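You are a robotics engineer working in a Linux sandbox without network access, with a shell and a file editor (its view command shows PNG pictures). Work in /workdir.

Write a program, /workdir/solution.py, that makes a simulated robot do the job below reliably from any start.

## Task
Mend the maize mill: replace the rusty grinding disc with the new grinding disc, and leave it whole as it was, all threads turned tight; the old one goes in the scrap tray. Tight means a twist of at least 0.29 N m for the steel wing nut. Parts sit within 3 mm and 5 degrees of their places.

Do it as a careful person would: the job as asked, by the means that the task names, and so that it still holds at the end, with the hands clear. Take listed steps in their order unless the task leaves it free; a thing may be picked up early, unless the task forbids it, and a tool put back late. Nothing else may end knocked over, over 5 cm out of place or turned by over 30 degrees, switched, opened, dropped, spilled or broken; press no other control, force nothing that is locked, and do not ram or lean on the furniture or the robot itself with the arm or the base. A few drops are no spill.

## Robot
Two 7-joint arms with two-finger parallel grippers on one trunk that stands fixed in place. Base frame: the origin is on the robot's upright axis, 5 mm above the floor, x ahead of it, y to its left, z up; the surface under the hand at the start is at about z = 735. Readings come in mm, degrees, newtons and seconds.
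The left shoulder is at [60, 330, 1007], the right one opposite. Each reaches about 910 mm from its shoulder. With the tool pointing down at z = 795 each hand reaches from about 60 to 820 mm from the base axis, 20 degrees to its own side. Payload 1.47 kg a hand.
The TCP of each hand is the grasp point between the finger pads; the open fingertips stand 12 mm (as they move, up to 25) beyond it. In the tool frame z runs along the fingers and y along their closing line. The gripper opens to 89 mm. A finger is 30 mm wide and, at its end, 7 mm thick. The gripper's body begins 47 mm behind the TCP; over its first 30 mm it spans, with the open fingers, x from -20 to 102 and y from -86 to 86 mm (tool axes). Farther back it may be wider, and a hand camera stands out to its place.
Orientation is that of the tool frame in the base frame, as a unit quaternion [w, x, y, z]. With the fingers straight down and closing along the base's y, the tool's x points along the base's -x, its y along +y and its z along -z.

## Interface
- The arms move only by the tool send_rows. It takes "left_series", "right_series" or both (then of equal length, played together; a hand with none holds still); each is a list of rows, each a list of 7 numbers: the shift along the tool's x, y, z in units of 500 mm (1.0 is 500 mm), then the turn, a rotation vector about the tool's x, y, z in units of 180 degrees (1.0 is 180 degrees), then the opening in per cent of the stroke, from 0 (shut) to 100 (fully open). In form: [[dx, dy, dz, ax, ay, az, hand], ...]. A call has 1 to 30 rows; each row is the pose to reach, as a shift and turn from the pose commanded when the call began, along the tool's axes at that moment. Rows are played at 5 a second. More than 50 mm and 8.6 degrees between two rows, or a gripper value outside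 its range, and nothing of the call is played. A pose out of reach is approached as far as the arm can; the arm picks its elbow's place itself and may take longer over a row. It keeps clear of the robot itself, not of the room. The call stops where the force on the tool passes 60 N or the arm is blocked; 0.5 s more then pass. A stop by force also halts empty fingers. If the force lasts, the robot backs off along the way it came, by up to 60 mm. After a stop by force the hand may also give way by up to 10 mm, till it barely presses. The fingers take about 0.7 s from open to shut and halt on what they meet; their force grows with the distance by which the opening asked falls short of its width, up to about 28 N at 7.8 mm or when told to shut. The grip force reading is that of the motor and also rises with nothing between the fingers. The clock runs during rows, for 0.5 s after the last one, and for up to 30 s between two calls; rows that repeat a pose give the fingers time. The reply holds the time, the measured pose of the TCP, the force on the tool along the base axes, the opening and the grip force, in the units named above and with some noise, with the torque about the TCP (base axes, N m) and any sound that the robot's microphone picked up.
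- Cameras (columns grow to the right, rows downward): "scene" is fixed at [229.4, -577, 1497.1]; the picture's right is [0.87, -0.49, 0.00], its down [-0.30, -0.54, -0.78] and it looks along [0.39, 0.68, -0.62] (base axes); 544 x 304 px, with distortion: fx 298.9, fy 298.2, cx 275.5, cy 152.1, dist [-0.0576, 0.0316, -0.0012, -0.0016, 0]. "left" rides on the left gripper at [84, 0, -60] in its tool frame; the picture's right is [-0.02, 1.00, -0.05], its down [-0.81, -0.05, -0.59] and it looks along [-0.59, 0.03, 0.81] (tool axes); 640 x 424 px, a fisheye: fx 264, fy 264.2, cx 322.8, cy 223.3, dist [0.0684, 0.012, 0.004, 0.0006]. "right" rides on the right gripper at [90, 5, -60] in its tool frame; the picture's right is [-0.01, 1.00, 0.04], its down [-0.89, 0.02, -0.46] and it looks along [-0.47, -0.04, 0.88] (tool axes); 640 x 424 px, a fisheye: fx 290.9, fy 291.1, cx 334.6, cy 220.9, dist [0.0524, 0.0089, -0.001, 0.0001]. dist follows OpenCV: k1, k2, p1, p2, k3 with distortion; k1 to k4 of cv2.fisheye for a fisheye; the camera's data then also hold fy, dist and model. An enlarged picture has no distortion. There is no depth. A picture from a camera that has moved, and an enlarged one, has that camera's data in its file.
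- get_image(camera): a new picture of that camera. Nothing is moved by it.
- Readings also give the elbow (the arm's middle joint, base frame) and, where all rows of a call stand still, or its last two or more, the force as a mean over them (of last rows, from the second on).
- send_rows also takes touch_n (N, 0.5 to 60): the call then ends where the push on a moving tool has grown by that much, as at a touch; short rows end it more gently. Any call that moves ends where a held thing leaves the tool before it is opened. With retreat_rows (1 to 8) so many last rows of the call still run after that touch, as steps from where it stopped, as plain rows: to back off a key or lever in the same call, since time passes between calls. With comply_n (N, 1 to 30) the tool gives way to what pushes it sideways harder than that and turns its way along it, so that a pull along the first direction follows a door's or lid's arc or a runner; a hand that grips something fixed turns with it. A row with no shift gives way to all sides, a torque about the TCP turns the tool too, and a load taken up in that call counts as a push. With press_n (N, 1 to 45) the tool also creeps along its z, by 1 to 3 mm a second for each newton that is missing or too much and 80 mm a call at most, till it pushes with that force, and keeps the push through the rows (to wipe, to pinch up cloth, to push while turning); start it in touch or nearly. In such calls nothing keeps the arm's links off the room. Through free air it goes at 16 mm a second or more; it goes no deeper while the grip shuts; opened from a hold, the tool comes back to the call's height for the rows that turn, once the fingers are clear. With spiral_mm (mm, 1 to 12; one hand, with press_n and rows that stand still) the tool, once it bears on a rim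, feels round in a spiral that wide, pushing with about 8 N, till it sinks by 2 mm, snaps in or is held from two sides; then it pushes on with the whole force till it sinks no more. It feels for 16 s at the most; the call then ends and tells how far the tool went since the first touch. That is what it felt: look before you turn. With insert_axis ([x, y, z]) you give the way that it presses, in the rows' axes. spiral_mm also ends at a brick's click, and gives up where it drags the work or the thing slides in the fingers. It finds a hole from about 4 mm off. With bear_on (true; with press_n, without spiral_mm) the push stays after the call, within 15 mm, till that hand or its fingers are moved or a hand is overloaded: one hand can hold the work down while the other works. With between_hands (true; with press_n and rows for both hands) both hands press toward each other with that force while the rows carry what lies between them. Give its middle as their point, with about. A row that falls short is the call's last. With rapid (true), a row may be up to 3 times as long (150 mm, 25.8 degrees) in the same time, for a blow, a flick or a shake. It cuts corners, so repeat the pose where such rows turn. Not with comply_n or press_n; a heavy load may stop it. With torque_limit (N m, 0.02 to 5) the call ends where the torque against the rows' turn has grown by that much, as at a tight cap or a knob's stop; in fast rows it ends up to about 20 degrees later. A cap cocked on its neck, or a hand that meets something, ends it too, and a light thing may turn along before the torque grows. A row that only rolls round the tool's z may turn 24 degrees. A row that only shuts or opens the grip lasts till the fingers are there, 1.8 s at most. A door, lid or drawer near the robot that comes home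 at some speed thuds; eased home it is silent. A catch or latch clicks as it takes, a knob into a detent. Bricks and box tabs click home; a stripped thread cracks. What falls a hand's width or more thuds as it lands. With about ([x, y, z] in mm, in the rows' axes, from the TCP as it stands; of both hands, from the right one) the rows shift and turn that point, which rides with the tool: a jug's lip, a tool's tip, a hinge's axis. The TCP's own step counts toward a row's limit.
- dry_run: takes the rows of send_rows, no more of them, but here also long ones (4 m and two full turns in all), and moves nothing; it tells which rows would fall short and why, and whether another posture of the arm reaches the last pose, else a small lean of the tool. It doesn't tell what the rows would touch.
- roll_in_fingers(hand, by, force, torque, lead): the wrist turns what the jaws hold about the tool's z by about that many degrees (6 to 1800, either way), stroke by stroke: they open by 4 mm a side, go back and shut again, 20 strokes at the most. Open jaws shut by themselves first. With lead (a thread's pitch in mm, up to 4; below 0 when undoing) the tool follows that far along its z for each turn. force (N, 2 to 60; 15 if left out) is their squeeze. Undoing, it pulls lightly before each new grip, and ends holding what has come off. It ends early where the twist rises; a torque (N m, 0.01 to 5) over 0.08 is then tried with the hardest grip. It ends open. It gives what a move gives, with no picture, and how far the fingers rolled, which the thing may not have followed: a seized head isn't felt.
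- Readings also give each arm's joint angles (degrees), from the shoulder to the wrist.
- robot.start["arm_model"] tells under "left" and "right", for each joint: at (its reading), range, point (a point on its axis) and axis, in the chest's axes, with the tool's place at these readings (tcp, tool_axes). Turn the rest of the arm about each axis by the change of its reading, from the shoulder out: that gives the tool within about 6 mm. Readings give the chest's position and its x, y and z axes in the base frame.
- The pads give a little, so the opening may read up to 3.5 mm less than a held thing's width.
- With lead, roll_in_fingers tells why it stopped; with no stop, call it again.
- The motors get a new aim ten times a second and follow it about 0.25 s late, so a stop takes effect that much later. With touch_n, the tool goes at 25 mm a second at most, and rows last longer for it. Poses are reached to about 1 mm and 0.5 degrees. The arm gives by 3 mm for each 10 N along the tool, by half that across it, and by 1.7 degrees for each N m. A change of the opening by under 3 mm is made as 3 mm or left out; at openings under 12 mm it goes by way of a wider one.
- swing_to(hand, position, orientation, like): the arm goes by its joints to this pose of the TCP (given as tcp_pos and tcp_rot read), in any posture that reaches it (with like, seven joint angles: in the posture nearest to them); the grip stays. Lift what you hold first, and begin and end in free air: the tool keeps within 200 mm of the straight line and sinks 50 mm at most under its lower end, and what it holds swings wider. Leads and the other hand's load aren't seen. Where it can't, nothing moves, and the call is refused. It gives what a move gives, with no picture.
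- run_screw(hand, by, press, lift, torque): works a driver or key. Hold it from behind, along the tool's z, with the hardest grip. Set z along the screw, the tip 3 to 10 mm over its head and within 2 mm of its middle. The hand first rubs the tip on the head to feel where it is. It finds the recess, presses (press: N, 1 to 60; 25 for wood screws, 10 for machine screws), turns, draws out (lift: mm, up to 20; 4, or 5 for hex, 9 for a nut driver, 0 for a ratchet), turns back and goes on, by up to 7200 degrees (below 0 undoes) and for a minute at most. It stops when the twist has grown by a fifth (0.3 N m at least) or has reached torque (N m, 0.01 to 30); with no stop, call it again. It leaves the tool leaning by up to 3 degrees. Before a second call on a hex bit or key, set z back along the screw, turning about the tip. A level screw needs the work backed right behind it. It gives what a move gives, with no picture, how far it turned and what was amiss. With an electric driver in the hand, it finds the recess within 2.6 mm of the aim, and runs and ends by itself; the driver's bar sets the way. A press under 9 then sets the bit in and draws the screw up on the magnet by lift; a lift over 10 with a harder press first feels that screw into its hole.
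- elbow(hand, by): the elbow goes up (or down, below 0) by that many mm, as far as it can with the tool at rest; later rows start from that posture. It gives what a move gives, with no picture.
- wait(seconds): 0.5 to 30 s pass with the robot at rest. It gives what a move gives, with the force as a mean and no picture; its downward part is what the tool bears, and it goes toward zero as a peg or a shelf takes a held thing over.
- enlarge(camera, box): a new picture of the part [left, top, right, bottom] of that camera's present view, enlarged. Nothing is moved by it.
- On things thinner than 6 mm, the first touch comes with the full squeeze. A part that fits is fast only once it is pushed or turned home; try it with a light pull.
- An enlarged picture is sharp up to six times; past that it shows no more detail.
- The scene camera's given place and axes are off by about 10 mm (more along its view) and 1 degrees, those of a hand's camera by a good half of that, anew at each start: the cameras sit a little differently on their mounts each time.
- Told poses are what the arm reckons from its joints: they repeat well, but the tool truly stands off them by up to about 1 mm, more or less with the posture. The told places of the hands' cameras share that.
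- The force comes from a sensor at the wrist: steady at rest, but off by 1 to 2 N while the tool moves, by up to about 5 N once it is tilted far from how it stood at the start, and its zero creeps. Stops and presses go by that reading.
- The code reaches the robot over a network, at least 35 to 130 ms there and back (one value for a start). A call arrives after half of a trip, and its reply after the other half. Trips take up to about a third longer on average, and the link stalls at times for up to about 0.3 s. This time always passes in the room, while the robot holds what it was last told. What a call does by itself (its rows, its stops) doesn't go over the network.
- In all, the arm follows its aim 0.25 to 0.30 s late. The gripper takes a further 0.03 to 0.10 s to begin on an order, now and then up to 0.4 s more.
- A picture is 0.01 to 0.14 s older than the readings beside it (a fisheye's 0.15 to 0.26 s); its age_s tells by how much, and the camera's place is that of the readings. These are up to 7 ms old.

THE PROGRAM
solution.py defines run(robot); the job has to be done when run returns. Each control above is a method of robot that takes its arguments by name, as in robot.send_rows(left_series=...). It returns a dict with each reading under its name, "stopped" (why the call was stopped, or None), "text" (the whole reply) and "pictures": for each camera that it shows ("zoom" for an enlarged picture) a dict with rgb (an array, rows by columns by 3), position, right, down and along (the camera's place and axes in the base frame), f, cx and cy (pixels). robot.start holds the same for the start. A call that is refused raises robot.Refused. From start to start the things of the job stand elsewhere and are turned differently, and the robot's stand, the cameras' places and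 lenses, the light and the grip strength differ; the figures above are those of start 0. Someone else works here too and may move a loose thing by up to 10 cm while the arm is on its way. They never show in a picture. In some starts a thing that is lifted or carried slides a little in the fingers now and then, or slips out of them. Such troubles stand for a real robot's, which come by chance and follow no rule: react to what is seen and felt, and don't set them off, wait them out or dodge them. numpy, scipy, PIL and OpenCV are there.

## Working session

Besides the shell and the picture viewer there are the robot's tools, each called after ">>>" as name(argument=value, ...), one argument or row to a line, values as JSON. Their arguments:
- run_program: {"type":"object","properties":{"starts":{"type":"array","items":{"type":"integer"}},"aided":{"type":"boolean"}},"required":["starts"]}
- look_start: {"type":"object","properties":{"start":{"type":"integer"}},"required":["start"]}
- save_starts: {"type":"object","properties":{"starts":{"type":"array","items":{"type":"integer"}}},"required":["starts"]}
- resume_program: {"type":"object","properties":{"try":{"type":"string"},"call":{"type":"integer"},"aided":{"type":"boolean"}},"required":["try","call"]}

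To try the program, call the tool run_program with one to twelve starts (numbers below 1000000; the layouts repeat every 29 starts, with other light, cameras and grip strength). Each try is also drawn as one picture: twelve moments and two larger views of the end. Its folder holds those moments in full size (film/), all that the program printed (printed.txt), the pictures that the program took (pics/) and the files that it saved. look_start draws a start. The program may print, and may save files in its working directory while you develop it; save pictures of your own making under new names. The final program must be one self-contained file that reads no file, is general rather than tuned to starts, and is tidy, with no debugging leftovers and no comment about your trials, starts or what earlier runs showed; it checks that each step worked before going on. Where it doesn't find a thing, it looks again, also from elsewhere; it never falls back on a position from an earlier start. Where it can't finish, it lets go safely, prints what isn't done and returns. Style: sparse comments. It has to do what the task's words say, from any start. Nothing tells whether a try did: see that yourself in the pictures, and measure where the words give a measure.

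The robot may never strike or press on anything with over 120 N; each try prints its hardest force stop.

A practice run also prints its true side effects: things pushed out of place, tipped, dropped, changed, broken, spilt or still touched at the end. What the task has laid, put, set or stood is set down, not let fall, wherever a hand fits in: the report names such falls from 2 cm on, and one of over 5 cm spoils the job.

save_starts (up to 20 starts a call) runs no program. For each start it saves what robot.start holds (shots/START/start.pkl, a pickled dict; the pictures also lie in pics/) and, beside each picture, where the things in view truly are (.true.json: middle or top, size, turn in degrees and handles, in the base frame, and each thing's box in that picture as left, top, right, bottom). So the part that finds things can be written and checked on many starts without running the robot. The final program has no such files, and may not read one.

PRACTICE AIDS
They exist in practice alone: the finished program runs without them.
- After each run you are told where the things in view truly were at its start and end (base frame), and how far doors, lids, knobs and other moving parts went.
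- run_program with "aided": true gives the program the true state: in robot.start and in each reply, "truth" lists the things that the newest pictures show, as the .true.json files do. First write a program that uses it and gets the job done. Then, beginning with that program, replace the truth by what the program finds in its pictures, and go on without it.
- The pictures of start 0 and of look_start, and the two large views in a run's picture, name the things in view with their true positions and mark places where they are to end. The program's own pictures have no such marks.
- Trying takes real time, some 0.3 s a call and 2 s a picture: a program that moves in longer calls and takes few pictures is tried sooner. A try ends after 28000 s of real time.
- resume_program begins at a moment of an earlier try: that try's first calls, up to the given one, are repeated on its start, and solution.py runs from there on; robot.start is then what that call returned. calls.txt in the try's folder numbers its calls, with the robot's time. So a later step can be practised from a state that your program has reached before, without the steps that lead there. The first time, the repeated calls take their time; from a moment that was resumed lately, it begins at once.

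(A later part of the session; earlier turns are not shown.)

```bash
cd /workdir; cat src/c_vision.py src/d_models.py
```

```text
# ---------------------------------------------------------------- edge models and their fit

class Shape:
    """Sharp edges, round bodies (for their outlines) and convex solids (for what they hide)."""

    def __init__(self, spacing=2.):
        self.spacing = spacing
        self.points, self.tangents = np.zeros((0, 3)), np.zeros((0, 3))
        self.cones, self.solids, self.hulls = [], [], []

    def edge(self, points, tangents):
        self.points = np.vstack([self.points, points])
        self.tangents = np.vstack([self.tangents, np.broadcast_to(tangents, points.shape)])

    def spread(self, length, least=1):
        n = max(least, int(length / self.spacing + .37))
        return (np.arange(n)[:, None] + .5) / n

    def line(self, a, b):
        a, b = vec(*a), vec(*b)
        self.edge(a + self.spread(np.linalg.norm(b - a)) * (b - a), unit(b - a))

    def loop(self, corners):
        for a, b in zip(corners, np.roll(corners, 1, 0)):
            self.line(a, b)

    def circle(self, r, z, x=0.):
        a = 2 * np.pi * self.spread(2 * np.pi * r, 24)
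        self.edge(np.c_[x + r * np.cos(a), r * np.sin(a), z + 0 * a], np.c_[-np.sin(a), np.cos(a), 0 * a])

    def solid(self, corners):
        self.hulls.append(corners)
        self.solids.append(np.unique(np.round(ConvexHull(corners).equations, 4), axis=0))

    def cone(self, r0, z0, r1, z1, x=0., rims=(True, True)):
        for r, z, wanted in ((r0, z0, rims[0]), (r1, z1, rims[1])):
            if wanted:
                self.circle(r, z, x)
        self.cones.append((x, r0, z0, r1, z1))
        a = np.arange(20) * np.pi / 10
        self.solid(np.vstack([np.c_[x + r * np.cos(a), r * np.sin(a), z + 0 * a] for r, z in ((r0, z0), (r1, z1))]))

    def prism(self, face, depth, edges=True):
        face = np.array(face, float)
        if edges:
            self.loop(face)
            self.loop(face + depth)
            for p in face:
                self.line(p, p + depth)
        self.solid(np.vstack([face, face + depth]))

    def box(self, xs, ys, zs, edges=True):
        face = [(xs[i], ys[j], zs[0]) for i, j in ((0, 0), (1, 0), (1, 1), (0, 1))]
        self.prism(face, vec(0, 0, zs[1] - zs[0]), edges)

    def edges_from(self, eye):
        points, tangents = [self.points], [self.tangents]
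        for x, r0, z0, r1, z1 in self.cones:
            d = eye[:2] - (x, 0)
            cosine = (r0 + (r1 - r0) * (eye[2] - z0) / (z1 - z0)) / max(np.hypot(*d), 1e-6)
            if abs(cosine) < .95:
                for side in (-1, 1):
                    a = np.arctan2(d[1], d[0]) + side * np.arccos(cosine)
                    lo, hi = (vec(x + r * np.cos(a), r * np.sin(a), z) for r, z in ((r0, z0), (r1, z1)))
                    t = self.spread(abs(z1 - z0))
                    points.append(lo + t * (hi - lo))
                    tangents.append(unit(hi - lo) + 0 * t)
        return np.vstack(points), np.vstack(tangents)

    def hides(self, eye, points, shrink=.25):
        hidden = np.zeros(len(points), bool)
        for planes in self.solids:
            at_eye = planes[:, :3] @ eye + planes[:, 3] + shrink
            slope = (points - eye) @ planes[:, :3].T
            t = -at_eye / np.where(np.abs(slope) < 1e-9, 1e-9, slope)
            hidden |= np.where(slope <= -1e-9, t, 0).max(1).clip(0) < np.where(slope > -1e-9, t, 1).min(1).clip(None, 1)
        return hidden


class Item:
    """A shape at a pose. play is the spread allowed in a fit: shift, turn (along axes) and size."""

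    def __init__(self, shape, pose, scale=1., play=None, axes=None):
        self.shape, self.pose, self.scale = shape, pose, scale
        self.play = np.zeros(7)
        if play is not None:
            self.play[:len(play)] = play
        self.axes = np.eye(3) if axes is None else axes
        self.score = 0.

    def local(self, points):
        return self.pose.inv()(points) / self.scale

    def world(self, points):
        return self.pose(np.asarray(points) * self.scale)

    def corners(self):
        return self.world(np.vstack(self.shape.hulls))

    def guess(self, pose=None, play=None, axes=None):
        return Item(self.shape, pose or self.pose, self.scale, play, axes)

    def hides(self, eye, points, shrink=.25):
        return self.shape.hides(self.local(eye), self.local(points), shrink)

    def contains(self, points, margin=0):
        points = self.local(points)
        return np.any([np.all(points @ planes[:, :3].T + planes[:, 3] < margin, 1) for planes in self.shape.solids], 0)

    def visible_edges(self, eye, others=()):
        points, tangents = self.shape.edges_from(self.local(eye))
        keep = ~self.shape.hides(self.local(eye), points)
        points, tangents = self.world(points[keep]), tangents[keep] @ self.pose.R.T
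        keep = np.linalg.norm(np.cross(tangents, unit(points - eye)), axis=1) > .25
        for other in others:
            if other is not self:
                keep &= ~other.hides(eye, points)
        return points[keep], tangents[keep]

    def share_seen(self, views, others):
        seen, whole = (sum(len(self.visible_edges(v.camera.p, o)[0]) for v in views) for o in (others, ()))
        return seen / max(whole, 1)


class View:
    """A picture of a hand camera. mount holds its shift and turn against its told place."""

    def __init__(self, picture, tool, width, mount):
        self.rgb, self.tool, self.width, self.mount = np.ascontiguousarray(picture['rgb']), tool, width, mount
        u, _, vt = np.linalg.svd(np.c_[picture['right'], picture['down'], picture['along']])
        self.told = Pose(picture['position'], u @ vt)
        self.focal = vec(picture['f'], picture.get('fy', picture['f']))
        self.centre = vec(picture['cx'], picture['cy'])
        self.lens = picture['dist'] if picture.get('model') == 'fisheye' else None
        self.size = vec(*self.rgb.shape[1::-1])
        self.smoothed, self.carried = {}, []

    @property
    def camera(self):
        return Pose(self.told.p + self.tool.R @ self.mount[:3], rot(self.tool.R @ self.mount[3:]) @ self.told.R)

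    def mount_effect(self, points, across):
        """How far points seem to move along a direction for a change of each mount term."""
        return -np.c_[across @ self.tool.R, np.radians(np.cross(points - self.camera.p, across)) @ self.tool.R]

    def bend(self, angle):
        return angle * (1 + sum(k * angle ** (2 * i + 2) for i, k in enumerate(self.lens)))

    def pixels(self, rays):
        if self.lens is None:
            return rays[..., :2] / np.maximum(rays[..., 2:], 1e-3) * self.focal + self.centre
        off = np.maximum(np.linalg.norm(rays[..., :2], axis=-1, keepdims=True), 1e-9)
        return rays[..., :2] / off * self.bend(np.arctan2(off, rays[..., 2:])) * self.focal + self.centre

    def project(self, points):
        return self.pixels(self.camera.inv()(points))

    def inside(self, pixels, border=3):
        return np.all((pixels > border) & (pixels < self.size - 1 - border), axis=-1)

    def image(self, blur):
        """Smoothed picture on a scale where contrast hardly depends on brightness."""
        blur = float(2 ** (np.round(2 * np.log2(max(blur, 1.))) / 2))
        if blur not in self.smoothed:
            self.smoothed = {blur: np.log(cv2.GaussianBlur(self.rgb.astype(np.float32), (0, 0), .8 * blur) + 25)}
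        return self.smoothed[blur], blur

    def shows_brass(self, item):
        points = item.world(item.shape.points)
        colours = sample(self.rgb, self.project(.6 * points + .4 * points.mean(0))) + 5.
        return np.median(colours[:, 2] / colours.sum(1)) < .21

    def fingers(self):
        place = Pose([0, self.width / 2, tip_reach(self.width)])
        return [Item(FINGER, self.tool * Pose(R=rot_z(a)) * place) for a in (0, 180)]


def sample(image, pixels):
    flat = pixels.reshape(-1, 2).astype(np.float32)
    grid = np.resize(flat, (-(-len(flat) // 1024), 1024, 2))
    values = cv2.remap(image, grid, None, cv2.INTER_LINEAR, borderMode=cv2.BORDER_REPLICATE)
    return values.reshape((-1,) + image.shape[2:])[:len(flat)].reshape(pixels.shape[:-1] + image.shape[2:])


def edge_candidates(view, points, tangents, reach):
    """For each model point: the strongest picture edges across it, as offsets in mm along a direction."""
    at = view.project(points)
    keep = view.inside(at)
    points, tangents, at = points[keep], tangents[keep], at[keep]
    if len(points) < 3:
        return None
    across = unit(np.cross(tangents, points - view.camera.p))
    along = unit(view.project(points + .1 * tangents) - at)
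    normal = np.c_[-along[:, 1], along[:, 0]]
    gain = np.sum((view.project(points + .1 * across) - at) * normal, 1) / .1
    density = float(np.median(np.abs(gain)))
    image, step = view.image(max(reach * density / 16, .2 * density))
    n = int(np.ceil(reach * density / step)) + 3
    line = at[:, None] + step * np.arange(-n, n + 1)[None, :, None] * normal[:, None]
    profile = sum(sample(image, line + k * step * along[:, None]) for k in (-1.5, 0, 1.5)) / 3
    slope = np.linalg.norm(profile[:, 2:] - profile[:, :-2], axis=2)
    lo, mid, hi = slope[:, :-2], slope[:, 1:-1], slope[:, 2:]
    offset = np.arange(2 - n, n - 1) + .5 * (lo - hi) / np.minimum(lo - 2 * mid + hi, -1e-9)
    strength = np.where((mid > lo) & (mid >= hi), mid ** 2 / (mid ** 2 + .1 ** 2), 0)
    best = np.argsort(-strength, 1)[:, :5]
    offset, strength = np.take_along_axis(offset, best, 1).clip(-n, n), np.take_along_axis(strength, best, 1)
    return points, across, offset * step / gain[:, None], strength, np.full(len(points), step / density)


def match_weights(offset, strength, shift, spread):
    """Soft choice among each point's candidate edges: the offset aimed at and the trust in it."""
    near = strength * np.exp(-.5 * ((offset - shift[:, None]) / spread[:, None]) ** 2)
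    total = near.sum(1)
    return (near * offset).sum(1) / np.maximum(total, 1e-12), total / (total + .15), near.max(1)


def fit(items, views, reaches=(6, 3, 1.5), around=(), calibrate=False):
    """Move the items (and, to calibrate, the camera mount) till their edges lie on the pictures' edges."""
    mount = views[0].mount
    play = np.concatenate([i.play for i in items] + [vec(5, 5, 5, .8, .8, .8) * calibrate])
    free = play > 0
    moved = np.r_[np.zeros(7 * len(items)), mount]
    for reach in reaches:
        blocks = []
        for view in views:
            eye, fingers = view.camera.p, view.fingers()
            scene = [*items, *around, *fingers]
            for k, item in enumerate(items + fingers * calibrate):
                found = edge_candidates(view, *item.visible_edges(eye, scene), reach)
                if found is None:
                    continue
                points, across = found[:2]
                J = np.zeros((len(points), len(play)))
                if k < len(items):
                    arm = points - item.pose.p
                    J[:, 7 * k:7 * k + 7] = np.c_[across @ item.axes, np.radians(np.cross(arm, across)) @ item.axes,
                                                  np.sum(arm * across, 1)]
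                J[:, -6:] = view.mount_effect(points, across)
                blocks.append((J[:, free], *found[2:], np.full(len(points), k)))
        for item in items:
            item.score = 0.
        if not blocks:
            break
        J, offset, strength, grain, owner = (np.concatenate(b) for b in zip(*blocks))
        change = np.zeros(free.sum())
        for width in np.geomspace(.5, .15, 10) * reach:
            spread = np.maximum(width, .7 * grain)
            goal, trust, _ = match_weights(offset, strength, J @ change, spread)
            weight = trust / (3 * spread) ** 2
            change = np.linalg.solve((J.T * weight) @ J + np.diag(play[free] ** -2.),
                                     (J.T * weight) @ goal - moved[free] / play[free] ** 2)
        support = match_weights(offset, strength, J @ change, np.maximum(.4, grain))[2]
        step = np.zeros(len(play))
        step[free] = change
        moved += step
        mount += step[-6:]
        for k, item in enumerate(items):
            d = step[7 * k:7 * k + 7]
            item.pose = Pose(item.pose.p + item.axes @ d[:3], rot(item.axes @ d[3:6]) @ item.pose.R)
            item.scale *= 1 + d[6]
            item.score = float(support[owner == k].sum() / (np.sum(owner == k) + 10))
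    return items[0] if items else None


def best_fit(guesses, views, reaches=(6, 3), around=()):
    """The guess that fits best after each has been fitted roughly and the best three finely."""
    rough = sorted((fit([g], views, reaches, around) for g in guesses), key=lambda g: -g.score)
    return max((fit([g], views, (3, 1.5, 1), around) for g in rough[:3]), key=lambda g: g.score)


def calibrate_on_fingers(views):
    """Set the camera's mount from where the dark fingers show in its pictures."""
    mount = views[0].mount
    shifts = np.mgrid[-18:19:2, -18:19:2, -18:19:2].reshape(3, -1).T.astype(float)
    contrast = np.zeros(len(shifts))
    for view in views:
        grey = np.log(cv2.GaussianBlur(view.rgb.max(2).astype(np.float32), (0, 0), 3).clip(25, 110))
        camera = view.camera
        for finger in view.fingers():
            points, tangents = finger.visible_edges(camera.p)
            out = unit(np.cross(tangents, points - camera.p))
            out *= np.sign(np.sum(out * (points - finger.world([0, 4, -20])), 1))[:, None]
            for side in (-1, 1):
                rays = camera.inv()(points + 1.5 * side * out) - (shifts @ view.tool.R.T @ camera.R)[:, None]
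                contrast += side * sample(grey, view.pixels(rays)).sum(1)
    mount[:3] += shifts[contrast.argmax()]
    fit([], views, (3, 2, 1.2, 1), calibrate=True)


# ---------------------------------------------------------------- the parts

STUD_X, STUD_TOP, PIN_TOP = 68., 176.8, 142.8
DISC_SEAT, CUP_SEAT, BRIDGE_SEAT, NUT_SEAT = 111.85, 133.85, 140., 162.
PITCH, THREAD_LENGTH = 1.25, 8.8
MILL_TOP, TRAY_SIZE, TRAY_FLOOR = 196.3, 150., 4.


def finger_shape():
    s = Shape(1.5)
    s.line((-15, .13, -4), (-15, .13, -32))
    s.line((-11, .13, -.6), (11, .13, -.6))
    s.line((16, 7.03, -4), (16, 7.03, -12))
    s.line((8, 14, -14), (8, 14, -34))
    s.spacing = .4
    s.line((14.8, 2.7, -.65), (14.8, 6.3, -.65))
    s.box((-15, 15), (.3, 6.8), (-45, -1), False)
    s.box((-7.5, 7.5), (6, 13.5), (-70, -12), False)
    return s


def mill_shape():
    s = Shape()
    s.cone(44.95, 106.9, 44.95, 111.75)
    s.cone(48, 99.9, 48, 106.9)
    for side in (-1, 1):
        s.box((side * 40, side * 79.3), (-11.4, 11.4), (96, 103.6))
        s.cone(9.35, 103.6, 9.35, BRIDGE_SEAT, side * STUD_X)
        s.cone(3.95, BRIDGE_SEAT, 3.95, 175.5, side * STUD_X)
        s.circle(3, STUD_TOP, side * STUD_X)
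    s.box((-7, 7), (-7, 7), (111.75, 130.1))
    s.cone(4.8, 130.1, 4.8, 141)
    s.circle(3.6, PIN_TOP)
    return s


def base_shape():
    """The mill's barrel, and boxes round the board, the cradle's two blocks, the column, hopper neck and clamp."""
    s = Shape()
    s.cone(30, 44, 30, 100)
    for box in (((-56, 56), (-180, 84), (0, 16)), ((-49, 49), (-30, 30), (16, 44)), ((-26, 26), (-116, -94), (16, 46)),
                ((-12, 12), (-127, 0), (44, 68)), ((-22, 22), (30, 65), (33, 78)), ((-39, 34), (-175, -117), (49, 63))):
        s.box(*box, False)
    return s


def disc_shape():
    s = Shape()
    s.cone(44.95, 0, 44.95, 5)
    s.cone(17, 6.5, 17, 22)
    for a in range(45, 360, 90):
        for y in (-1.7, 1.7):
            s.line(rot_z(a) @ (19, y, 7.8), rot_z(a) @ (40.5, y, 7.8))
    s.spacing = .6
    for z in (0, 22):
        s.loop([rot_z(a) @ (7.5, 7.5, z) for a in range(0, 360, 90)])
    return s


def cup_shape():
    s = Shape(1.)
    s.cone(11.93, 0, 11.93, 15.75)
    s.cone(11.93, 15.75, 6, 18.4, rims=(False, False))
    s.circle(11.93, 9.85)
    s.circle(5.4, 0)
    return s


def bridge_shape():
    s = Shape()
    for side in (-1, 1):
        s.cone(11.88, 0, 11.88, 22, side * STUD_X)
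        for z in (0, 22):
            s.circle(4.5, z, side * STUD_X)
        for z in (14.1, 20.8):
            s.line((-60, side * 10.83, z), (60, side * 10.83, z))
    s.box((-62, 62), (-10.83, 10.83), (14.1, 20.8), False)
    s.cone(10.9, 22, 9, 29.2)
    s.cone(3.9, 29.2, 3.9, 40.8, rims=(False, False))
    s.box((-15.6, 15.6), (-2.85, 2.85), (40.8, 56.3))
    return s


def nut_shape():
    s = Shape(1.)
    s.cone(9.5, 0, 7.55, 11)
    for z in (0, 11):
        s.circle(4.4, z)
    wing = (8.5, .3), (20.6, 10.7), (19.9, 19.5), (13, 19.6), (6.9, 10.4)
    for side in (-1, 1):
        s.prism([(side * r, -1.83, z) for r, z in wing], vec(0, 3.66, 0))
    return s


def tray_shape():
    s, h = Shape(), TRAY_SIZE / 2
    for a in range(0, 360, 90):
        s.prism([rot_z(a) @ (x, y, 0) for x, y in ((h - 4, -h), (h, -h), (h, h), (h - 4, h))], 34 * UP, False)
    s.box((-h, h), (-h, h), (0, TRAY_FLOOR - 1), False)
    return s


FINGER, MILL, BASE, DISC = finger_shape(), mill_shape(), base_shape(), disc_shape()
CUP, BRIDGE, NUT, TRAY = cup_shape(), bridge_shape(), nut_shape(), tray_shape()


def stack_shape(*layers):
    """The mill with parts on its axis, each given as (shape, height)."""
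    s = Shape()
    for shape, z in ((MILL, 0),) + layers:
        s.edge(shape.points + z * UP, shape.tangents)
        s.cones += [(x, r0, z0 + z, r1, z1 + z) for x, r0, z0, r1, z1 in shape.cones]
        s.hulls += [corners + z * UP for corners in shape.hulls]
        s.solids += [np.c_[p[:, :3], p[:, 3] - z * p[:, 2]] for p in shape.solids]
    return s


WHOLE_MILL = stack_shape((DISC, DISC_SEAT), (CUP, CUP_SEAT), (BRIDGE, BRIDGE_SEAT))
```

```bash
cd /workdir; cat src/e_table.py src/f_hand.py
```

```text
# ---------------------------------------------------------------- the table and what stands on it

CORNER, EXTENT = vec(200, -660), vec(800, 1440)
CELL, TALLEST, TABLE_GUESS = 4., 304, 738.
OFF_TABLE = 1.  # stands in height maps for the space before the front edge


def level_grid(cell, z):
    x, y = np.meshgrid(*(c + np.arange(0, e, cell) for c, e in zip(CORNER, EXTENT)), indexing='ij')
    return np.stack([x, y, np.full(x.shape, z)], -1)


def cells_of(points):
    cells = np.clip(np.round((points[..., :2] - CORNER) / CELL), 0, EXTENT / CELL - 1).astype(int)
    return cells[..., 0], cells[..., 1]


def table_pixels(view, table):
    """Mask of the pixels that show bare table: its usual colour, and free of edges."""
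    spots = view.project(level_grid(16, table)[5:40, 12:70].reshape(-1, 3))
    spots = spots[view.inside(spots)]
    if len(spots) < 20:
        return np.zeros(view.rgb.shape[:2], np.float32)
    smooth = cv2.GaussianBlur(view.rgb.astype(np.float32), (0, 0), 1) + 5
    shares = smooth / smooth.sum(2, keepdims=True)
    colours = sample(shares, spots)
    usual = np.median(colours, 0)
    for radius in (.1, .05, .03):
        weights = np.exp(-np.sum((colours - usual) ** 2, 1) / radius ** 2) + 1e-12
        usual = weights @ colours / weights.sum()
    off = np.linalg.norm(shares - usual, axis=2)
    slope = np.linalg.norm(np.gradient(np.dstack([np.log(smooth + 35), 7 * shares]), axis=(0, 1)), axis=(0, 3))
    labels, n = ndimage.label(ndimage.binary_opening((off < .04) & (slope < .04), iterations=2))
    index = np.arange(1, n + 1)
    good = (ndimage.mean(off, labels, index) < .035) & (np.bincount(labels.ravel())[1:] > 2500)
    return np.r_[False, good][labels].astype(np.float32)


def peaks(values, cell, apart, count):
    """Table positions of the highest local maxima of a map."""
    values, found = values.copy(), []
    for _ in range(count):
        i, j = np.unravel_index(values.argmax(), values.shape)
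        if values[i, j] <= 0:
            break
        found.append(CORNER + cell * vec(i, j))
        cv2.circle(values, (int(j), int(i)), int(apart / cell), 0, -1)
    return found


def spot_response(image, inner, outer):
    """Mean within the inner radius less the mean in a ring around it (in cells)."""
    n = int(outer[1]) + 1
    r = np.hypot(*np.mgrid[-n:n + 1, -n:n + 1])
    core, ring = r <= inner, (r >= outer[0]) & (r <= outer[1])
    return cv2.filter2D(image.astype(np.float32), -1, core / core.sum() - ring / ring.sum())


def find_tray(views, table, sizes):
    """The red square that the views agree on, or None."""
    grid = level_grid(3, table + 20)
    red, other = np.zeros((2,) + grid.shape[:2], np.float32)
    for view in views:
        image = np.log(cv2.GaussianBlur(view.rgb.astype(np.float32), (0, 0), .8) + 12)
        pixels = view.project(grid)
        seen = view.inside(pixels) & (np.linalg.norm(grid - view.camera.p, axis=2) < 2 * (view.camera.p[2] - table))
        for item in [*view.carried, *view.fingers()]:
            seen[seen] = ~item.hides(view.camera.p, grid[seen], -3)
        redness = sample(image[..., 0] - image[..., 1], pixels)
        is_red = redness > np.median(redness[seen & (grid[..., 0] > 250)]) + .3
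        red += seen & is_red
        other += seen & ~is_red
    evidence = np.sign(red - 2 * other)
    best = None
    for size in sizes:
        n = int(size / 3)
        cells = np.dstack([*np.mgrid[-n:n + 1, -n:n + 1], np.zeros((2 * n + 1,) * 2)]) * 3
        for yaw in range(0, 90, 5):
            r = np.abs(cells @ rot_z(yaw)).max(2) - size / 2
            inside, ring = np.clip(.5 - r / 3, 0, 1), (r > 1.5) & (r < 15)
            response = cv2.filter2D(evidence, -1, inside / inside.sum() - ring / ring.sum()) * (grid[..., 0] > 300) / 2
            at = np.unravel_index(response.argmax(), response.shape)
            if best is None or response[at] > best.score:
                best = Item(TRAY, upright(grid[at] - 20 * UP, yaw), size / TRAY_SIZE)
                best.score = float(response[at])
    return best if best.score > .55 else None


class TableMap:
    """What may be occupied above the table: all that no view shows against bare table."""

    def __init__(self, views, table):
        self.table, self.views = table, views
        self.masks = [table_pixels(view, table) for view in views]

    def heights(self):
        grid = level_grid(CELL, self.table)
        footprint = ndimage.binary_opening(self.occupied(level_grid(CELL / 2, self.table + 4)), iterations=2)
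        in_front = np.logical_and.accumulate(footprint[::2, ::2] | (grid[..., 0] < 250)) & (grid[..., 0] < 380)
        below = footprint[::2, ::2] & ~ndimage.binary_dilation(in_front, iterations=2)
        overhang = ndimage.binary_dilation(below, iterations=5)
        heights = OFF_TABLE * in_front.astype(np.float32)
        for z in range(4, TALLEST, 8):
            below[below] = self.occupied(grid[below] + z * UP)
            heights[below] = z + 4
            below = ndimage.binary_dilation(below) & overhang
        return heights

    def occupied(self, points):
        result = np.ones(points.shape[:-1], bool)
        for view, mask in zip(self.views, self.masks):
            if result.any():
                pixels = view.project(points[result])
                result[result] = ~(view.inside(pixels) & (sample(mask, pixels) > .5))
        return result

    def spots(self, height, inner, outer, count):
        """Places where something of about this size stands free at this height."""
        response = spot_response(self.occupied(level_grid(2, self.table + height)), inner / 2, vec(*outer) / 2)
        return peaks(response - .3, 2, 2 * inner + 10, count)


def paint(heights, corners, value, grow=0):
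    """Set a height map to a value under these points."""
    outline = cv2.convexHull(np.round(16 * (corners[:, 1::-1] - CORNER[::-1]) / CELL).astype(np.int32))
    cv2.fillConvexPoly(heights, outline, float(value), shift=4)
    if grow:
        cv2.polylines(heights, [outline], True, float(value), int(2 * grow / CELL), shift=4)


class Relief:
    """Heights of all that stands on the table, grown by several margins."""
    WEIGHTS = {4: 6., 12: 1.5, 20: .4, 28: .15}

    def __init__(self, table, clutter, items):
        self.table, self.clutter, self.items, self.grown = table, clutter, items, {}
        known = np.zeros_like(clutter)
        for corners in sorted((i.world(h) for i in items for h in i.shape.hulls), key=lambda c: c[:, 2].max()):
            paint(known, corners, corners[:, 2].max() - table)
        self.heights = np.maximum(clutter, known)
        for margin in self.WEIGHTS:
            n = int(margin / CELL)
            grown = cv2.dilate(self.heights, (np.hypot(*np.mgrid[-n:n + 1, -n:n + 1]) < n + .5).astype(np.uint8))
            self.grown[margin] = table + np.where(grown > 0, grown + min(margin, 20), 0)

    def depths(self, points, margin):
        """How far each point lies under the grown relief."""
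        return self.grown[margin][cells_of(points)] - points[..., 2]

    def crowding(self, points):
        return sum(w * np.clip(self.depths(points, m) / 10, 0, 2).sum() for m, w in self.WEIGHTS.items())

    def hits(self, points, shift):
        """How many of the points meet something if they make this shift and then go straight up."""
        paths = points + np.linspace(0, 1, 12)[:, None, None] * shift
        low = self.depths(paths, 4) > 7
        covered, near = low[-1].copy(), paths[low]
        in_clutter = self.table + self.clutter[cells_of(near)] > near[:, 2] + 3
        low[low] = np.any([in_clutter] + [item.contains(near, 2) for item in self.items], 0)
        return np.sum(low.any(0) | covered)

    def room(self, above=0):
        """Distance from each cell to the nearest thing higher than this."""
        return CELL * ndimage.distance_transform_edt(np.pad(self.heights <= above, 1))[1:-1, 1:-1]


# ---------------------------------------------------------------- parts and hands

class Kind(NamedTuple):
    shape: Shape
    height: float
    symmetry: int  # 0 if round
    guide: float  # top of the stud or pin that it goes over
    grip: tuple  # standing: width, height of the fingertips, tool yaw against the part (None for any)
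    fallen_grip: tuple  # closing along its x: width, place on its axis
    rests: tuple  # its directions that may point down when it lies still


WING_NUT = Kind(NUT, 19.6, 180, STUD_TOP, (41.6, 7., 90), (41.6, 13.), ((0, 0, -1), (0, .985, .175), (0, 0, 1)))
CROSS_BAR = Kind(BRIDGE, 56.3, 180, STUD_TOP, (5.7, 42., 0), (31.2, 49.), ((0, 0, -1), (0, 1, 0)))
THRUST_CUP = Kind(CUP, 18.4, 0, PIN_TOP, (23.9, 4.2, None), (23.9, 9.), ((0, 0, -1), (0, 1, 0), (0, 0, 1)))
GRINDING_DISC = Kind(DISC, 22., 90, PIN_TOP, (34., 11.5, None), None, ((0, 0, -1), (0, .28, -.96), (0, 0, 1)))


def grip_pose(middle, floor, width, yaw, pitch):
    """Tool pose with the pads at the middle and the lowest corner of the fingertips at the floor's height."""
    R, tip = tool_rotation(yaw) @ rot([0, pitch, 0]), tip_reach(width)
    low = -np.sign(R[2, 0])
    contact = R @ (low * min(abs(pitch) / 2.7, 11), 0, tip - 5)
    return Pose(middle - contact, R).at_height(floor - (R @ (low * 15, 0, tip))[2])


def tipping(down):
    """The least turn that makes this direction point down."""
    axis = np.cross(down, -UP) + (1e-6, 0, 0)
    return rot(unit(axis) * np.degrees(np.arccos(np.clip(-unit(down)[2], -1, 1))))


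class Part(Item):
    """place is one of 'mill', 'hand', 'table' and 'lost'."""

    def __init__(self, name, kind, mill, seat):
        super().__init__(kind.shape, Pose(mill.world(seat), mill.pose.R), mill.scale)
        self.name, self.kind, self.seat, self.place = name, kind, self.pose, 'mill'
        self.guide_top = mill.world(kind.guide * UP)[2]
        self.radius = np.linalg.norm(kind.shape.points[:, :2], axis=1).max() * self.scale

    @property
    def fallen(self):
        return self.pose.tilt > 45

    @property
    def width(self):
        return (self.kind.fallen_grip if self.fallen else self.kind.grip)[0] * self.scale

    def grip_yaws(self):
        if 6 < self.pose.tilt and not self.fallen and self.kind.grip[2] is None:
            return heading(self.pose.R[:, 2]) + vec(0, 180)
        across = 90 if self.fallen else self.kind.grip[2]
        return np.arange(0, 360, 15) if across is None else self.pose.yaw + across + vec(0, 180)

    def grip(self, yaw, pitch):
        yaw = min(self.grip_yaws(), key=lambda a: abs(wrap(a - yaw)))
        middle = self.world((self.kind.fallen_grip if self.fallen else self.kind.grip)[1] * UP)
        return grip_pose(middle, self.corners()[:, 2].min() + 2 if self.fallen else middle[2], self.width, yaw, pitch)

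    def laid(self, R, spot):
        """Its pose with this rotation when its middle is over the spot and it just touches it."""
        turned = self.guess(Pose(R=R))
        return Pose(spot - turned.world(self.kind.height / 2 * UP), R).at_height(spot[2] - turned.corners()[:, 2].min())

    def foot(self, pose):
        """The spot under its middle on which it lies at this pose."""
        placed = self.guess(pose)
        return vec(*placed.world(self.kind.height / 2 * UP)[:2], placed.corners()[:, 2].min())

    def settled(self, pose, floor):
        """Where it comes to rest when let go at this pose."""
        downs = [pose.R @ (vec(*down) * (1, side, 1)) for down in self.kind.rests for side in (1, -1)]
        middle = pose(self.scale * self.kind.height / 2 * UP)
        return self.laid(tipping(min(downs, key=lambda d: d[2])) @ pose.R, vec(*middle[:2], floor))

    def turned(self, pose):
        """The pose at all yaws that look different."""
        period = 360 if 6 < pose.tilt < 174 else self.kind.symmetry or 1
        middle = Pose(pose(self.scale * self.kind.height / 2 * UP))
        step = 10 if self.kind is CROSS_BAR else 18
        return [middle * Pose(R=rot_z(wrap(a, period))) * middle.inv() * pose for a in range(0, period, step)]

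    def lying_at(self, spots):
        """Guesses for every way in which it may lie at these spots."""
        guesses = []
        for down in self.kind.rests:
            tilt = 5 * bool(down[1])
            play = 12, 12, 1 + tilt / 5, tilt, tilt, 20 * bool(self.kind.symmetry or tilt)
            poses = self.turned(self.laid(tipping(vec(*down)), np.zeros(3)))
            guesses += [self.guess(pose.shifted(spot), play) for spot in spots for pose in poses]
        return guesses

    def seats(self):
        step = {WING_NUT: 30, GRINDING_DISC: 90}.get(self.kind, 360)
        return [self.seat * Pose(R=rot_z(a)) for a in range(0, 360, step)]


class Hand(Arm):
    """An arm with its camera. in_hand is the held part's pose in the tool frame."""

    def __init__(self, robot, side):
        super().__init__(robot, side)
        self.mount = np.zeros(6)
        self.first = View(robot.start['pictures'][side], self.pose, self.width, self.mount)
        self.held = self.in_hand = self.held_width = None

    def view(self, picture):
        view = View(picture, None, self.width, self.mount)
        view.tool = view.told * self.first.told.inv() * self.first.tool
        if self.held:
            view.carried = [self.held.guess(view.tool * self.in_hand)]
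        return view

    def look(self):
        return self.view(self.robot.get_image(camera=self.side)['pictures'][self.side])

    def zoom(self, points, margin):
        points = (np.reshape(points, (-1, 1, 3)) + margin * np.r_[np.eye(3), -np.eye(3)]).reshape(-1, 3)
        at = self.first.project((self.first.tool * self.pose.inv())(points))
        half = np.clip(np.ptp(at, axis=0).max() / 2, 53, 190)
        middle = np.clip((at.min(0) + at.max(0)) / 2, half, self.first.size - half)
        box = [int(v) for v in np.r_[middle - half, middle + half]]
        return self.view(self.robot.enlarge(camera=self.side, box=box)['pictures']['zoom'])

    def finger_views(self):
        views = []
        for opening in (10, 45, STROKE):
            self.move(opening, hold=1)
            views.append(self.zoom(self.pose([(0, side * self.width / 2, 5) for side in (-1, 1)]), 28))
        return views

    def body(self, pose, opening):
        """Points on the underside of the arm and what it holds."""
        points = [pose(hand_outline(round(opening))), self.forearm(pose)]
        if self.held:
            points.append((pose * self.in_hand)(self.held.shape.points[::3] * self.held.scale))
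        return np.vstack(points)

    def effort(self, pose, opening, relief, slack=10):
        """How awkward it is to work at this pose; infinite where it can't be done."""
        turn = abs(self.wrist_turn(pose))
        if turn > 163 or min(self.slack(pose.raised(45)), self.slack(pose) - 4) < slack or self.cramped(pose):
            return np.inf
        points = np.vstack([pose(hand_outline(round(opening))), self.forearm(pose)])
        if np.any(points[:, 2] < relief.table + np.where(np.linalg.norm(points - pose.p, axis=1) > 65, 10, .5)):
            return np.inf
        return relief.crowding(points) + turn / 50 + max(turn - 140, 0) / 2 + (180 - pose.tilt) ** 2 / 6

    def check_hold(self):
        if self.held and (self.width < 2.5 or 'left the tool' in (self.stopped or '')):
            part, self.held = self.held, None
            part.pose, part.place = self.pose * self.in_hand, 'lost'
            raise Trouble(f'the {part.name} slipped out of the fingers')
        if self.held and abs(self.width - self.held_width) > 2.5:
            self.held_width = self.width
            raise Trouble(f'the {self.held.name} has shifted in the fingers')

    def inspect(self, around=()):
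        """See how the held part lies in the fingers."""
        self.check_hold()
        part = self.held
        view = self.zoom(part.guess(self.pose * self.in_hand).corners(), 8)
        play = 4, .7, 3, 1.5, 6, 3 * bool(part.kind.symmetry)
        found = fit([part.guess(view.tool * self.in_hand, play, view.tool.R)], [view], (4, 2.5, 1.5, 1), around)
        if found.score < GOOD_FIT:
            pads = Pose([0, 0, tip_reach(self.width) - 5])
            slides = [pads * Pose([x, 0, z], rot([0, a, 0])) * pads.inv()
                      for x in (-5, 0, 5) for z in (0, 5) for a in (-24, -12, 0, 12, 24)]
            guesses = [part.guess(view.tool * slide * self.in_hand, play, view.tool.R) for slide in slides]
            found = max(found, best_fit(guesses, [view], (5, 3), around), key=lambda g: g.score)
        part.score = found.score
        if found.score > POOR_FIT:
            self.in_hand = view.tool.inv() * found.pose
        part.pose = view.tool * self.in_hand
        return view
```

```bash
cd /workdir; cat src/g_bench.py
```

```text
# ---------------------------------------------------------------- finding things and moving among them

class Bench:
    SURVEY_HEIGHT, SCATTER = 1130., 100.

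    def __init__(self, robot):
        self.left, self.right = Hand(robot, 'left'), Hand(robot, 'right')
        self.table, self.clutter = TABLE_GUESS, None
        self.mill, self.base, self.tray, self.parts = None, None, None, []

    def standing(self):
        fixed = [item for item in (self.mill, self.base, self.tray) if item]
        return fixed + [p for p in self.parts if p.place in ('mill', 'table')]

    def relief(self, without=None):
        return Relief(self.table, self.clutter, [item for item in self.standing() if item is not without])

    def overview(self, hand, *stations):
        """Pictures from high up, at stations given as x, y and turn of the wrist."""
        views = []
        for x, y, turn in stations:
            goal = hand.over([x, y, self.SURVEY_HEIGHT], turn)
            if self.clutter is None:
                hand.swing(goal)
            else:
                self.travel(hand, goal, STROKE)
            views.append(hand.look())
        return views

    def rest_pose(self, hand):
        return hand.over([380, 420 * hand.sign, self.SURVEY_HEIGHT], 0)

    def find_mill(self, views):
        spots = TableMap(views, self.table).spots(105, 42, (62, 72), 14)
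        guesses = [Item(WHOLE_MILL, upright([*p, self.table], 0), 1., (15, 15, 8, 0, 0, 8, .05)) for p in spots]
        found = max((fit([g], views, (16, 10, 6, 4)) for g in guesses), key=lambda g: g.score, default=None)
        return found if found and found.score > .3 else None

    def survey(self):
        """Calibrate the cameras, map the table and measure the mill; gives the wide pictures."""
        left, right = self.left, self.right
        if self.clutter is not None:
            self.travel(left, self.rest_pose(left))
        self.clutter, self.parts = None, []
        views = [right.first, *self.overview(right, (560, -230, 140))]
        calibrate_on_fingers(views + right.finger_views())
        views += self.overview(right, (560, -260, -100))
        right.swing(self.rest_pose(right))
        own = [left.first, *self.overview(left, (560, 380, -150))]
        fingers = left.finger_views()
        own += self.overview(left, (580, 330, 90), (540, 120, 25))
        calibrate_on_fingers(own[:3] + fingers)
        mill = self.find_mill(views + own)
        if mill is None:
            own += self.overview(left, (560, 0, -60), (500, 200, -130), (620, 220, 130))
            mill = self.find_mill(views + own)
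        if mill is None:
            raise Trouble('the mill was not found')
        self.mill, self.table = mill, mill.pose.p[2]
        self.clutter = TableMap(views + own, self.table).heights()
        self.feel_table(left)
        close = []
        for turn in (-140, -55, 30, 120):
            self.travel(left, left.over(mill.world(MILL_TOP * UP) + 55 * UP, turn), STROKE)
            close.append(left.zoom(mill.corners(), 5))
            own.append(left.look())
        mill.pose, mill.play[2] = mill.pose.at_height(self.table), .15
        fit([mill], close + own + fingers, (8, 5, 3, 2, 1.5, 1), calibrate=True)
        if mill.score < .35:
            raise Trouble('the mill could not be measured')
        fit([mill.guess(play=(1, 1, 1))], views, (6, 4, 3), calibrate=True)
        self.mill, self.base = (Item(shape, mill.pose, mill.scale) for shape in (MILL, BASE))
        return views + own

    def feel_table(self, hand):
        spot = self.free_spots(25)[0]
        touch = hand.over(spot + tip_reach(20) * UP, 0)
        self.travel(hand, touch.raised(20), 20)
        if hand.move(touch.raised(-14), step=2, touch_n=4):
            raise Trouble('the table was not felt')
        self.table = hand.pose.p[2] - tip_reach(hand.width)
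        hand.move(touch.raised(40))

    def map_clutter(self, table_map):
        """Heights of all that has no model of its own."""
        self.clutter = table_map.heights()
        for item in self.standing():
            paint(self.clutter, item.corners(), 0, 24 if item in (self.mill, self.base) else 10)

    def free_spots(self, radius, hands=None, count=1):
        """Bare places in easy reach, the best first."""
        relief, grid = self.relief(), level_grid(CELL, self.table)
        merit = 1000 + 6 * np.minimum(relief.room() - radius, 50) + 2 * np.minimum(relief.room(62), 150)
        merit += 3 * np.minimum(CELL * ndimage.distance_transform_edt(self.clutter != OFF_TABLE), 160)
        merit -= .3 * np.linalg.norm(grid - self.mill.pose.p, axis=2)
        for hand in hands or [self.left]:
            distance = np.linalg.norm((grid - hand.shoulder)[..., :2], axis=2)
            merit -= 4 * np.maximum(np.abs(distance - 490) - 130, 0)
        spots = peaks(merit * (relief.room() > radius + 10), CELL, 40, count)
        if not spots:
            raise Trouble('there is no room on the table')
        return [vec(*p, self.table) for p in spots]

    def travel(self, hand, goal, opening=None):
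        """Up, across above everything on the way, and down; by feel where things are near."""
        relief = self.relief()
        openings = {hand.width, opening or hand.width}
        step = 30 if hand.held else 45

        def lift(poses, margin):
            return max(0, *(relief.depths(hand.body(hand.leaned(p), w), margin).max() for p in poses for w in openings))

        def run(*stations):
            legs = zip((hand.aim,) + stations, stations)
            path = [hand.leaned(p) for a, b in legs for p in hand.between(a, b, step)]
            done = hand.slack(path[-1]) > 5 and hand.move(*path, *([opening] if opening else []), hold=1)
            hand.check_hold()
            return done

        def cross(to):
            cruise = max(hand.aim.p[2], to.p[2])
            for _ in range(2):
                cruise += lift([p.at_height(cruise) for p in hand.between(hand.aim, to, 14, 8)], 20)
            return run(hand.aim.at_height(cruise), to.at_height(cruise))

        for _ in range(3):
            if hand.wound_up:
                neutral = hand.shoulder + rot_z(hand.bearing(goal.p)) @ (490, 0, 0)
                if cross(hand.over(neutral, hand.wrist_turn(goal)).at_height(self.SURVEY_HEIGHT)):
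                    hand.swing(hand.aim)
            if cross(goal):
                hand.raise_elbow()
                clear = goal.at_height(min(goal.p[2] + lift([goal], 12), max(hand.aim.p[2], goal.p[2])))
                all_free = clear.p[2] < goal.p[2] + .5
                if run(clear) and (all_free or hand.move(hand.leaned(goal), step=5, hold=1, touch_n=5)):
                    return
            hand.check_hold()
            back = hand.aim.shifted(rot_z(hand.bearing(hand.aim.p)) @ (-60, 0, 0))
            hand.move(back if hand.stretched and not lift([back], 12) else hand.aim.raised(15))
            hand.raise_elbow()
        raise Trouble(f'the {hand.side} hand could not get to its place')

    def observe(self, hand, part):
        """Look closely at a part that should be near its last place; False if it isn't."""
        mounted = part.place == 'mill'
        view = hand.zoom(part.corners(), 8 if mounted else 15)
        around = [item for item in self.standing() if item is not part]
        shift, tilt = .7 if mounted else 10, 5 * (part.pose.tilt > 6)
        play = shift, shift, 3 if mounted else 1, tilt, tilt, 20 * bool(part.kind.symmetry or part.fallen)
        poses = [part.pose] if mounted and part.kind is CROSS_BAR else part.turned(part.pose)
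        found = best_fit([part.guess(p, play) for p in poses], [view], (5, 3) if mounted else (10, 6, 3), around)
        part.score = found.score
        if found.score > POOR_FIT:
            part.pose = found.pose
        return found.score > POOR_FIT

    def hover(self, hand, point, height=95):
        """Take the open hand at least this far above a point, with nothing in the camera's way."""
        relief, poses = self.relief(), []
        for turn in range(-160, 161, 40):
            pose = hand.over(point + height * UP, turn)
            poses.append(pose.raised(max(0, relief.depths(hand.body(hand.leaned(pose), STROKE), 20).max())))

        def cost(pose):
            eye = (pose * hand.first.tool.inv() * hand.first.told).p
            blocked = self.hidden(eye, point + 15 * UP + 12 * np.r_[np.eye(3), -np.eye(3)]).mean()
            return pose.p[2] + (hand.wrist_turn(pose) / 40) ** 2 + 300 * blocked

        self.travel(hand, min(poses, key=cost), STROKE)

    def hidden(self, eye, points):
        return np.any([item.hides(eye, points, -2) for item in self.standing()], 0)

    def views_of(self, hand, point, distance):
        """Wide and enlarged pictures of a place, from three sides."""
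        wide, close = [], []
        for turn in (-120, 0, 120):
            out = (point - rot_z(hand.middle_yaw(point) + turn) @ (distance, 0, 0) - hand.shoulder)[:2]
            wide += self.overview(hand, (*(hand.shoulder[:2] + unit(out) * np.clip(np.hypot(*out), 360, 600)), turn))
            close.append(hand.zoom(point, self.SCATTER + 25))
        return wide, close

    def strangers(self, views, near):
        """Places on the table where something stands that is not known, the nearest first."""
        grid = level_grid(CELL, self.table)
        unknown = TableMap(views, self.table).occupied(grid + 5 * UP) & (self.relief().room() > 6)
        points = grid[unknown] + 5 * UP
        unknown[unknown] = sum(v.inside(v.project(points), 10) & ~self.hidden(v.camera.p, points) for v in views) >= 2
        labels, n = ndimage.label(ndimage.binary_opening(unknown))
        spots = [grid[labels == k].mean(0) for k in range(1, n + 1) if np.sum(labels == k) < 1500]
        return sorted(spots, key=lambda p: np.linalg.norm(p - near))[:6]

    def tops(self, point):
        """Level places straight over or under a point where a part could lie, the highest first."""
        column = vec(*point[:2], self.table - .5) + np.arange(MILL_TOP)[:, None] * UP
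        solid = np.any([column[:, 2] < self.table] + [item.contains(column) for item in self.standing()], 0)
        levels = np.flatnonzero(solid[:int(CUP_SEAT * self.mill.scale) - 5])
        return [column[k] + .5 * UP for k in levels[::-1] if not solid[k + 1:k + 20].any()] or [column[0] + .5 * UP]

    def rate(self, part, guesses, views, reaches):
        """Fit the guesses and sort them; those mostly hidden count less, implausible ones not at all."""
        standing = self.standing()
        for g in guesses:
            fit([g], views, reaches, standing)
            inside = any(item.contains(g.world([part.kind.height / 3 * UP])) for item in standing)
            off_colour = part.kind is THRUST_CUP and not any(view.shows_brass(g) for view in views)
            g.score *= 0 if inside or off_colour else min(1, g.share_seen(views, standing) / .6)
        return sorted(guesses, key=lambda g: -g.score)

    def matches(self, part, points, views, count):
        """The best fits of the part, lying in any way on whatever is at these points."""
        guesses = part.lying_at([top for point in points for top in self.tops(point)])
        rough = sorted((fit([g], views, (10,)) for g in guesses), key=lambda g: -g.score)
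        return self.rate(part, rough[:count], views, (6, 3))

    def nooks(self, part, views, near):
        """Places on or beside known things where the pictures show something like the part."""
        grid, room = level_grid(CELL, near[2])[::3, ::3], self.relief().room(OFF_TABLE)[::3, ::3]
        points, found = grid[(room < 16) & (np.linalg.norm(grid - near, axis=2) < self.SCATTER)], []
        for g in self.matches(part, points, views, 100):
            if g.score > .3 and all(np.linalg.norm(part.foot(g.pose) - other) > 12 for other in found):
                found.append(part.foot(g.pose))
        return found[:4]

    def identify(self, hand, part, spot):
        """Look for the part around a spot: from high up and, if it seems to be there, closely."""
        pattern = np.array([np.zeros(3)] + [rot_z(a)[:, 0] for a in range(0, 360, 60)])
        for height, spread, least in ((190, 16, .38), (95, 4, FAIR_FIT if part.kind is GRINDING_DISC else GOOD_FIT)):
            try:
                self.hover(hand, spot, height)
            except Trouble:
                return False
            views = [hand.zoom(spot + 10 * UP, part.radius + spread + 14)]
            found = self.rate(part, self.matches(part, spot + spread * pattern, views, 40)[:5], views, (3, 1.5, 1))[0]
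            part.score, spot = found.score, part.foot(found.pose)
            if found.score < least:
                return False
        part.pose, part.place = found.pose, 'table'
        return True

    def on_guide(self, hand, part):
        """Look for the part anywhere along its pin or stud."""
        self.hover(hand, part.seat.at_height(part.guide_top).p)
        poses = [p for z in np.arange(part.seat.p[2], part.guide_top + 1, 4.5) for p in
                 ([part.seat.at_height(z)] if part.kind is CROSS_BAR else part.turned(part.seat.at_height(z)))]
        view = hand.zoom([part.guess(p).corners() for p in (poses[0], poses[-1])], 8)
        play = 1, 1, 3, 2, 2, 15 * bool(part.kind.symmetry)
        found = best_fit([part.guess(p, play) for p in poses], [view], (4, 3), self.standing())
        part.score = found.score
        if found.score > GOOD_FIT:
            part.pose, part.place = found.pose, 'mill'
        return found.score > GOOD_FIT

    def search(self, hand, part):
        """Look where the part was last, then round that place, then from farther off."""
        part.place = 'lost'
        last = self.tops(part.world(part.kind.height / 2 * UP))[-1]
        if self.on_guide(hand, part) if np.hypot(*(last - part.seat.p)[:2]) < 50 else self.identify(hand, part, last):
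            return
        views, tried = [], []
        for distance in (60, 200):
            wide, close = self.views_of(hand, last, distance)
            views += wide
            for places in (lambda: self.strangers(views, last), lambda: self.nooks(part, close, last)):
                for spot in places():
                    if all(np.linalg.norm(spot - other) > 8 for other in tried) and self.identify(hand, part, spot):
                        return
                    tried.append(spot)
        raise Trouble(f'the {part.name} was not found')

    def look_for_tray(self, hand):
        """Find the tray anew from above."""
        views = []
        for turn in (0, -110, 110):
            back = rot_z(hand.middle_yaw(self.tray.pose.p) + turn) @ (45, 0, 0)
            self.travel(hand, hand.over(self.tray.pose.p + back + 280 * UP, turn))
            views.append(hand.look())
            found = find_tray(views, self.table, [self.tray.scale * TRAY_SIZE])
            if found:
                moved, self.tray = np.linalg.norm(found.pose.p - self.tray.pose.p), found
                if moved < 12:
                    return
        if not found:
            raise Trouble('the scrap tray was not found')
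```

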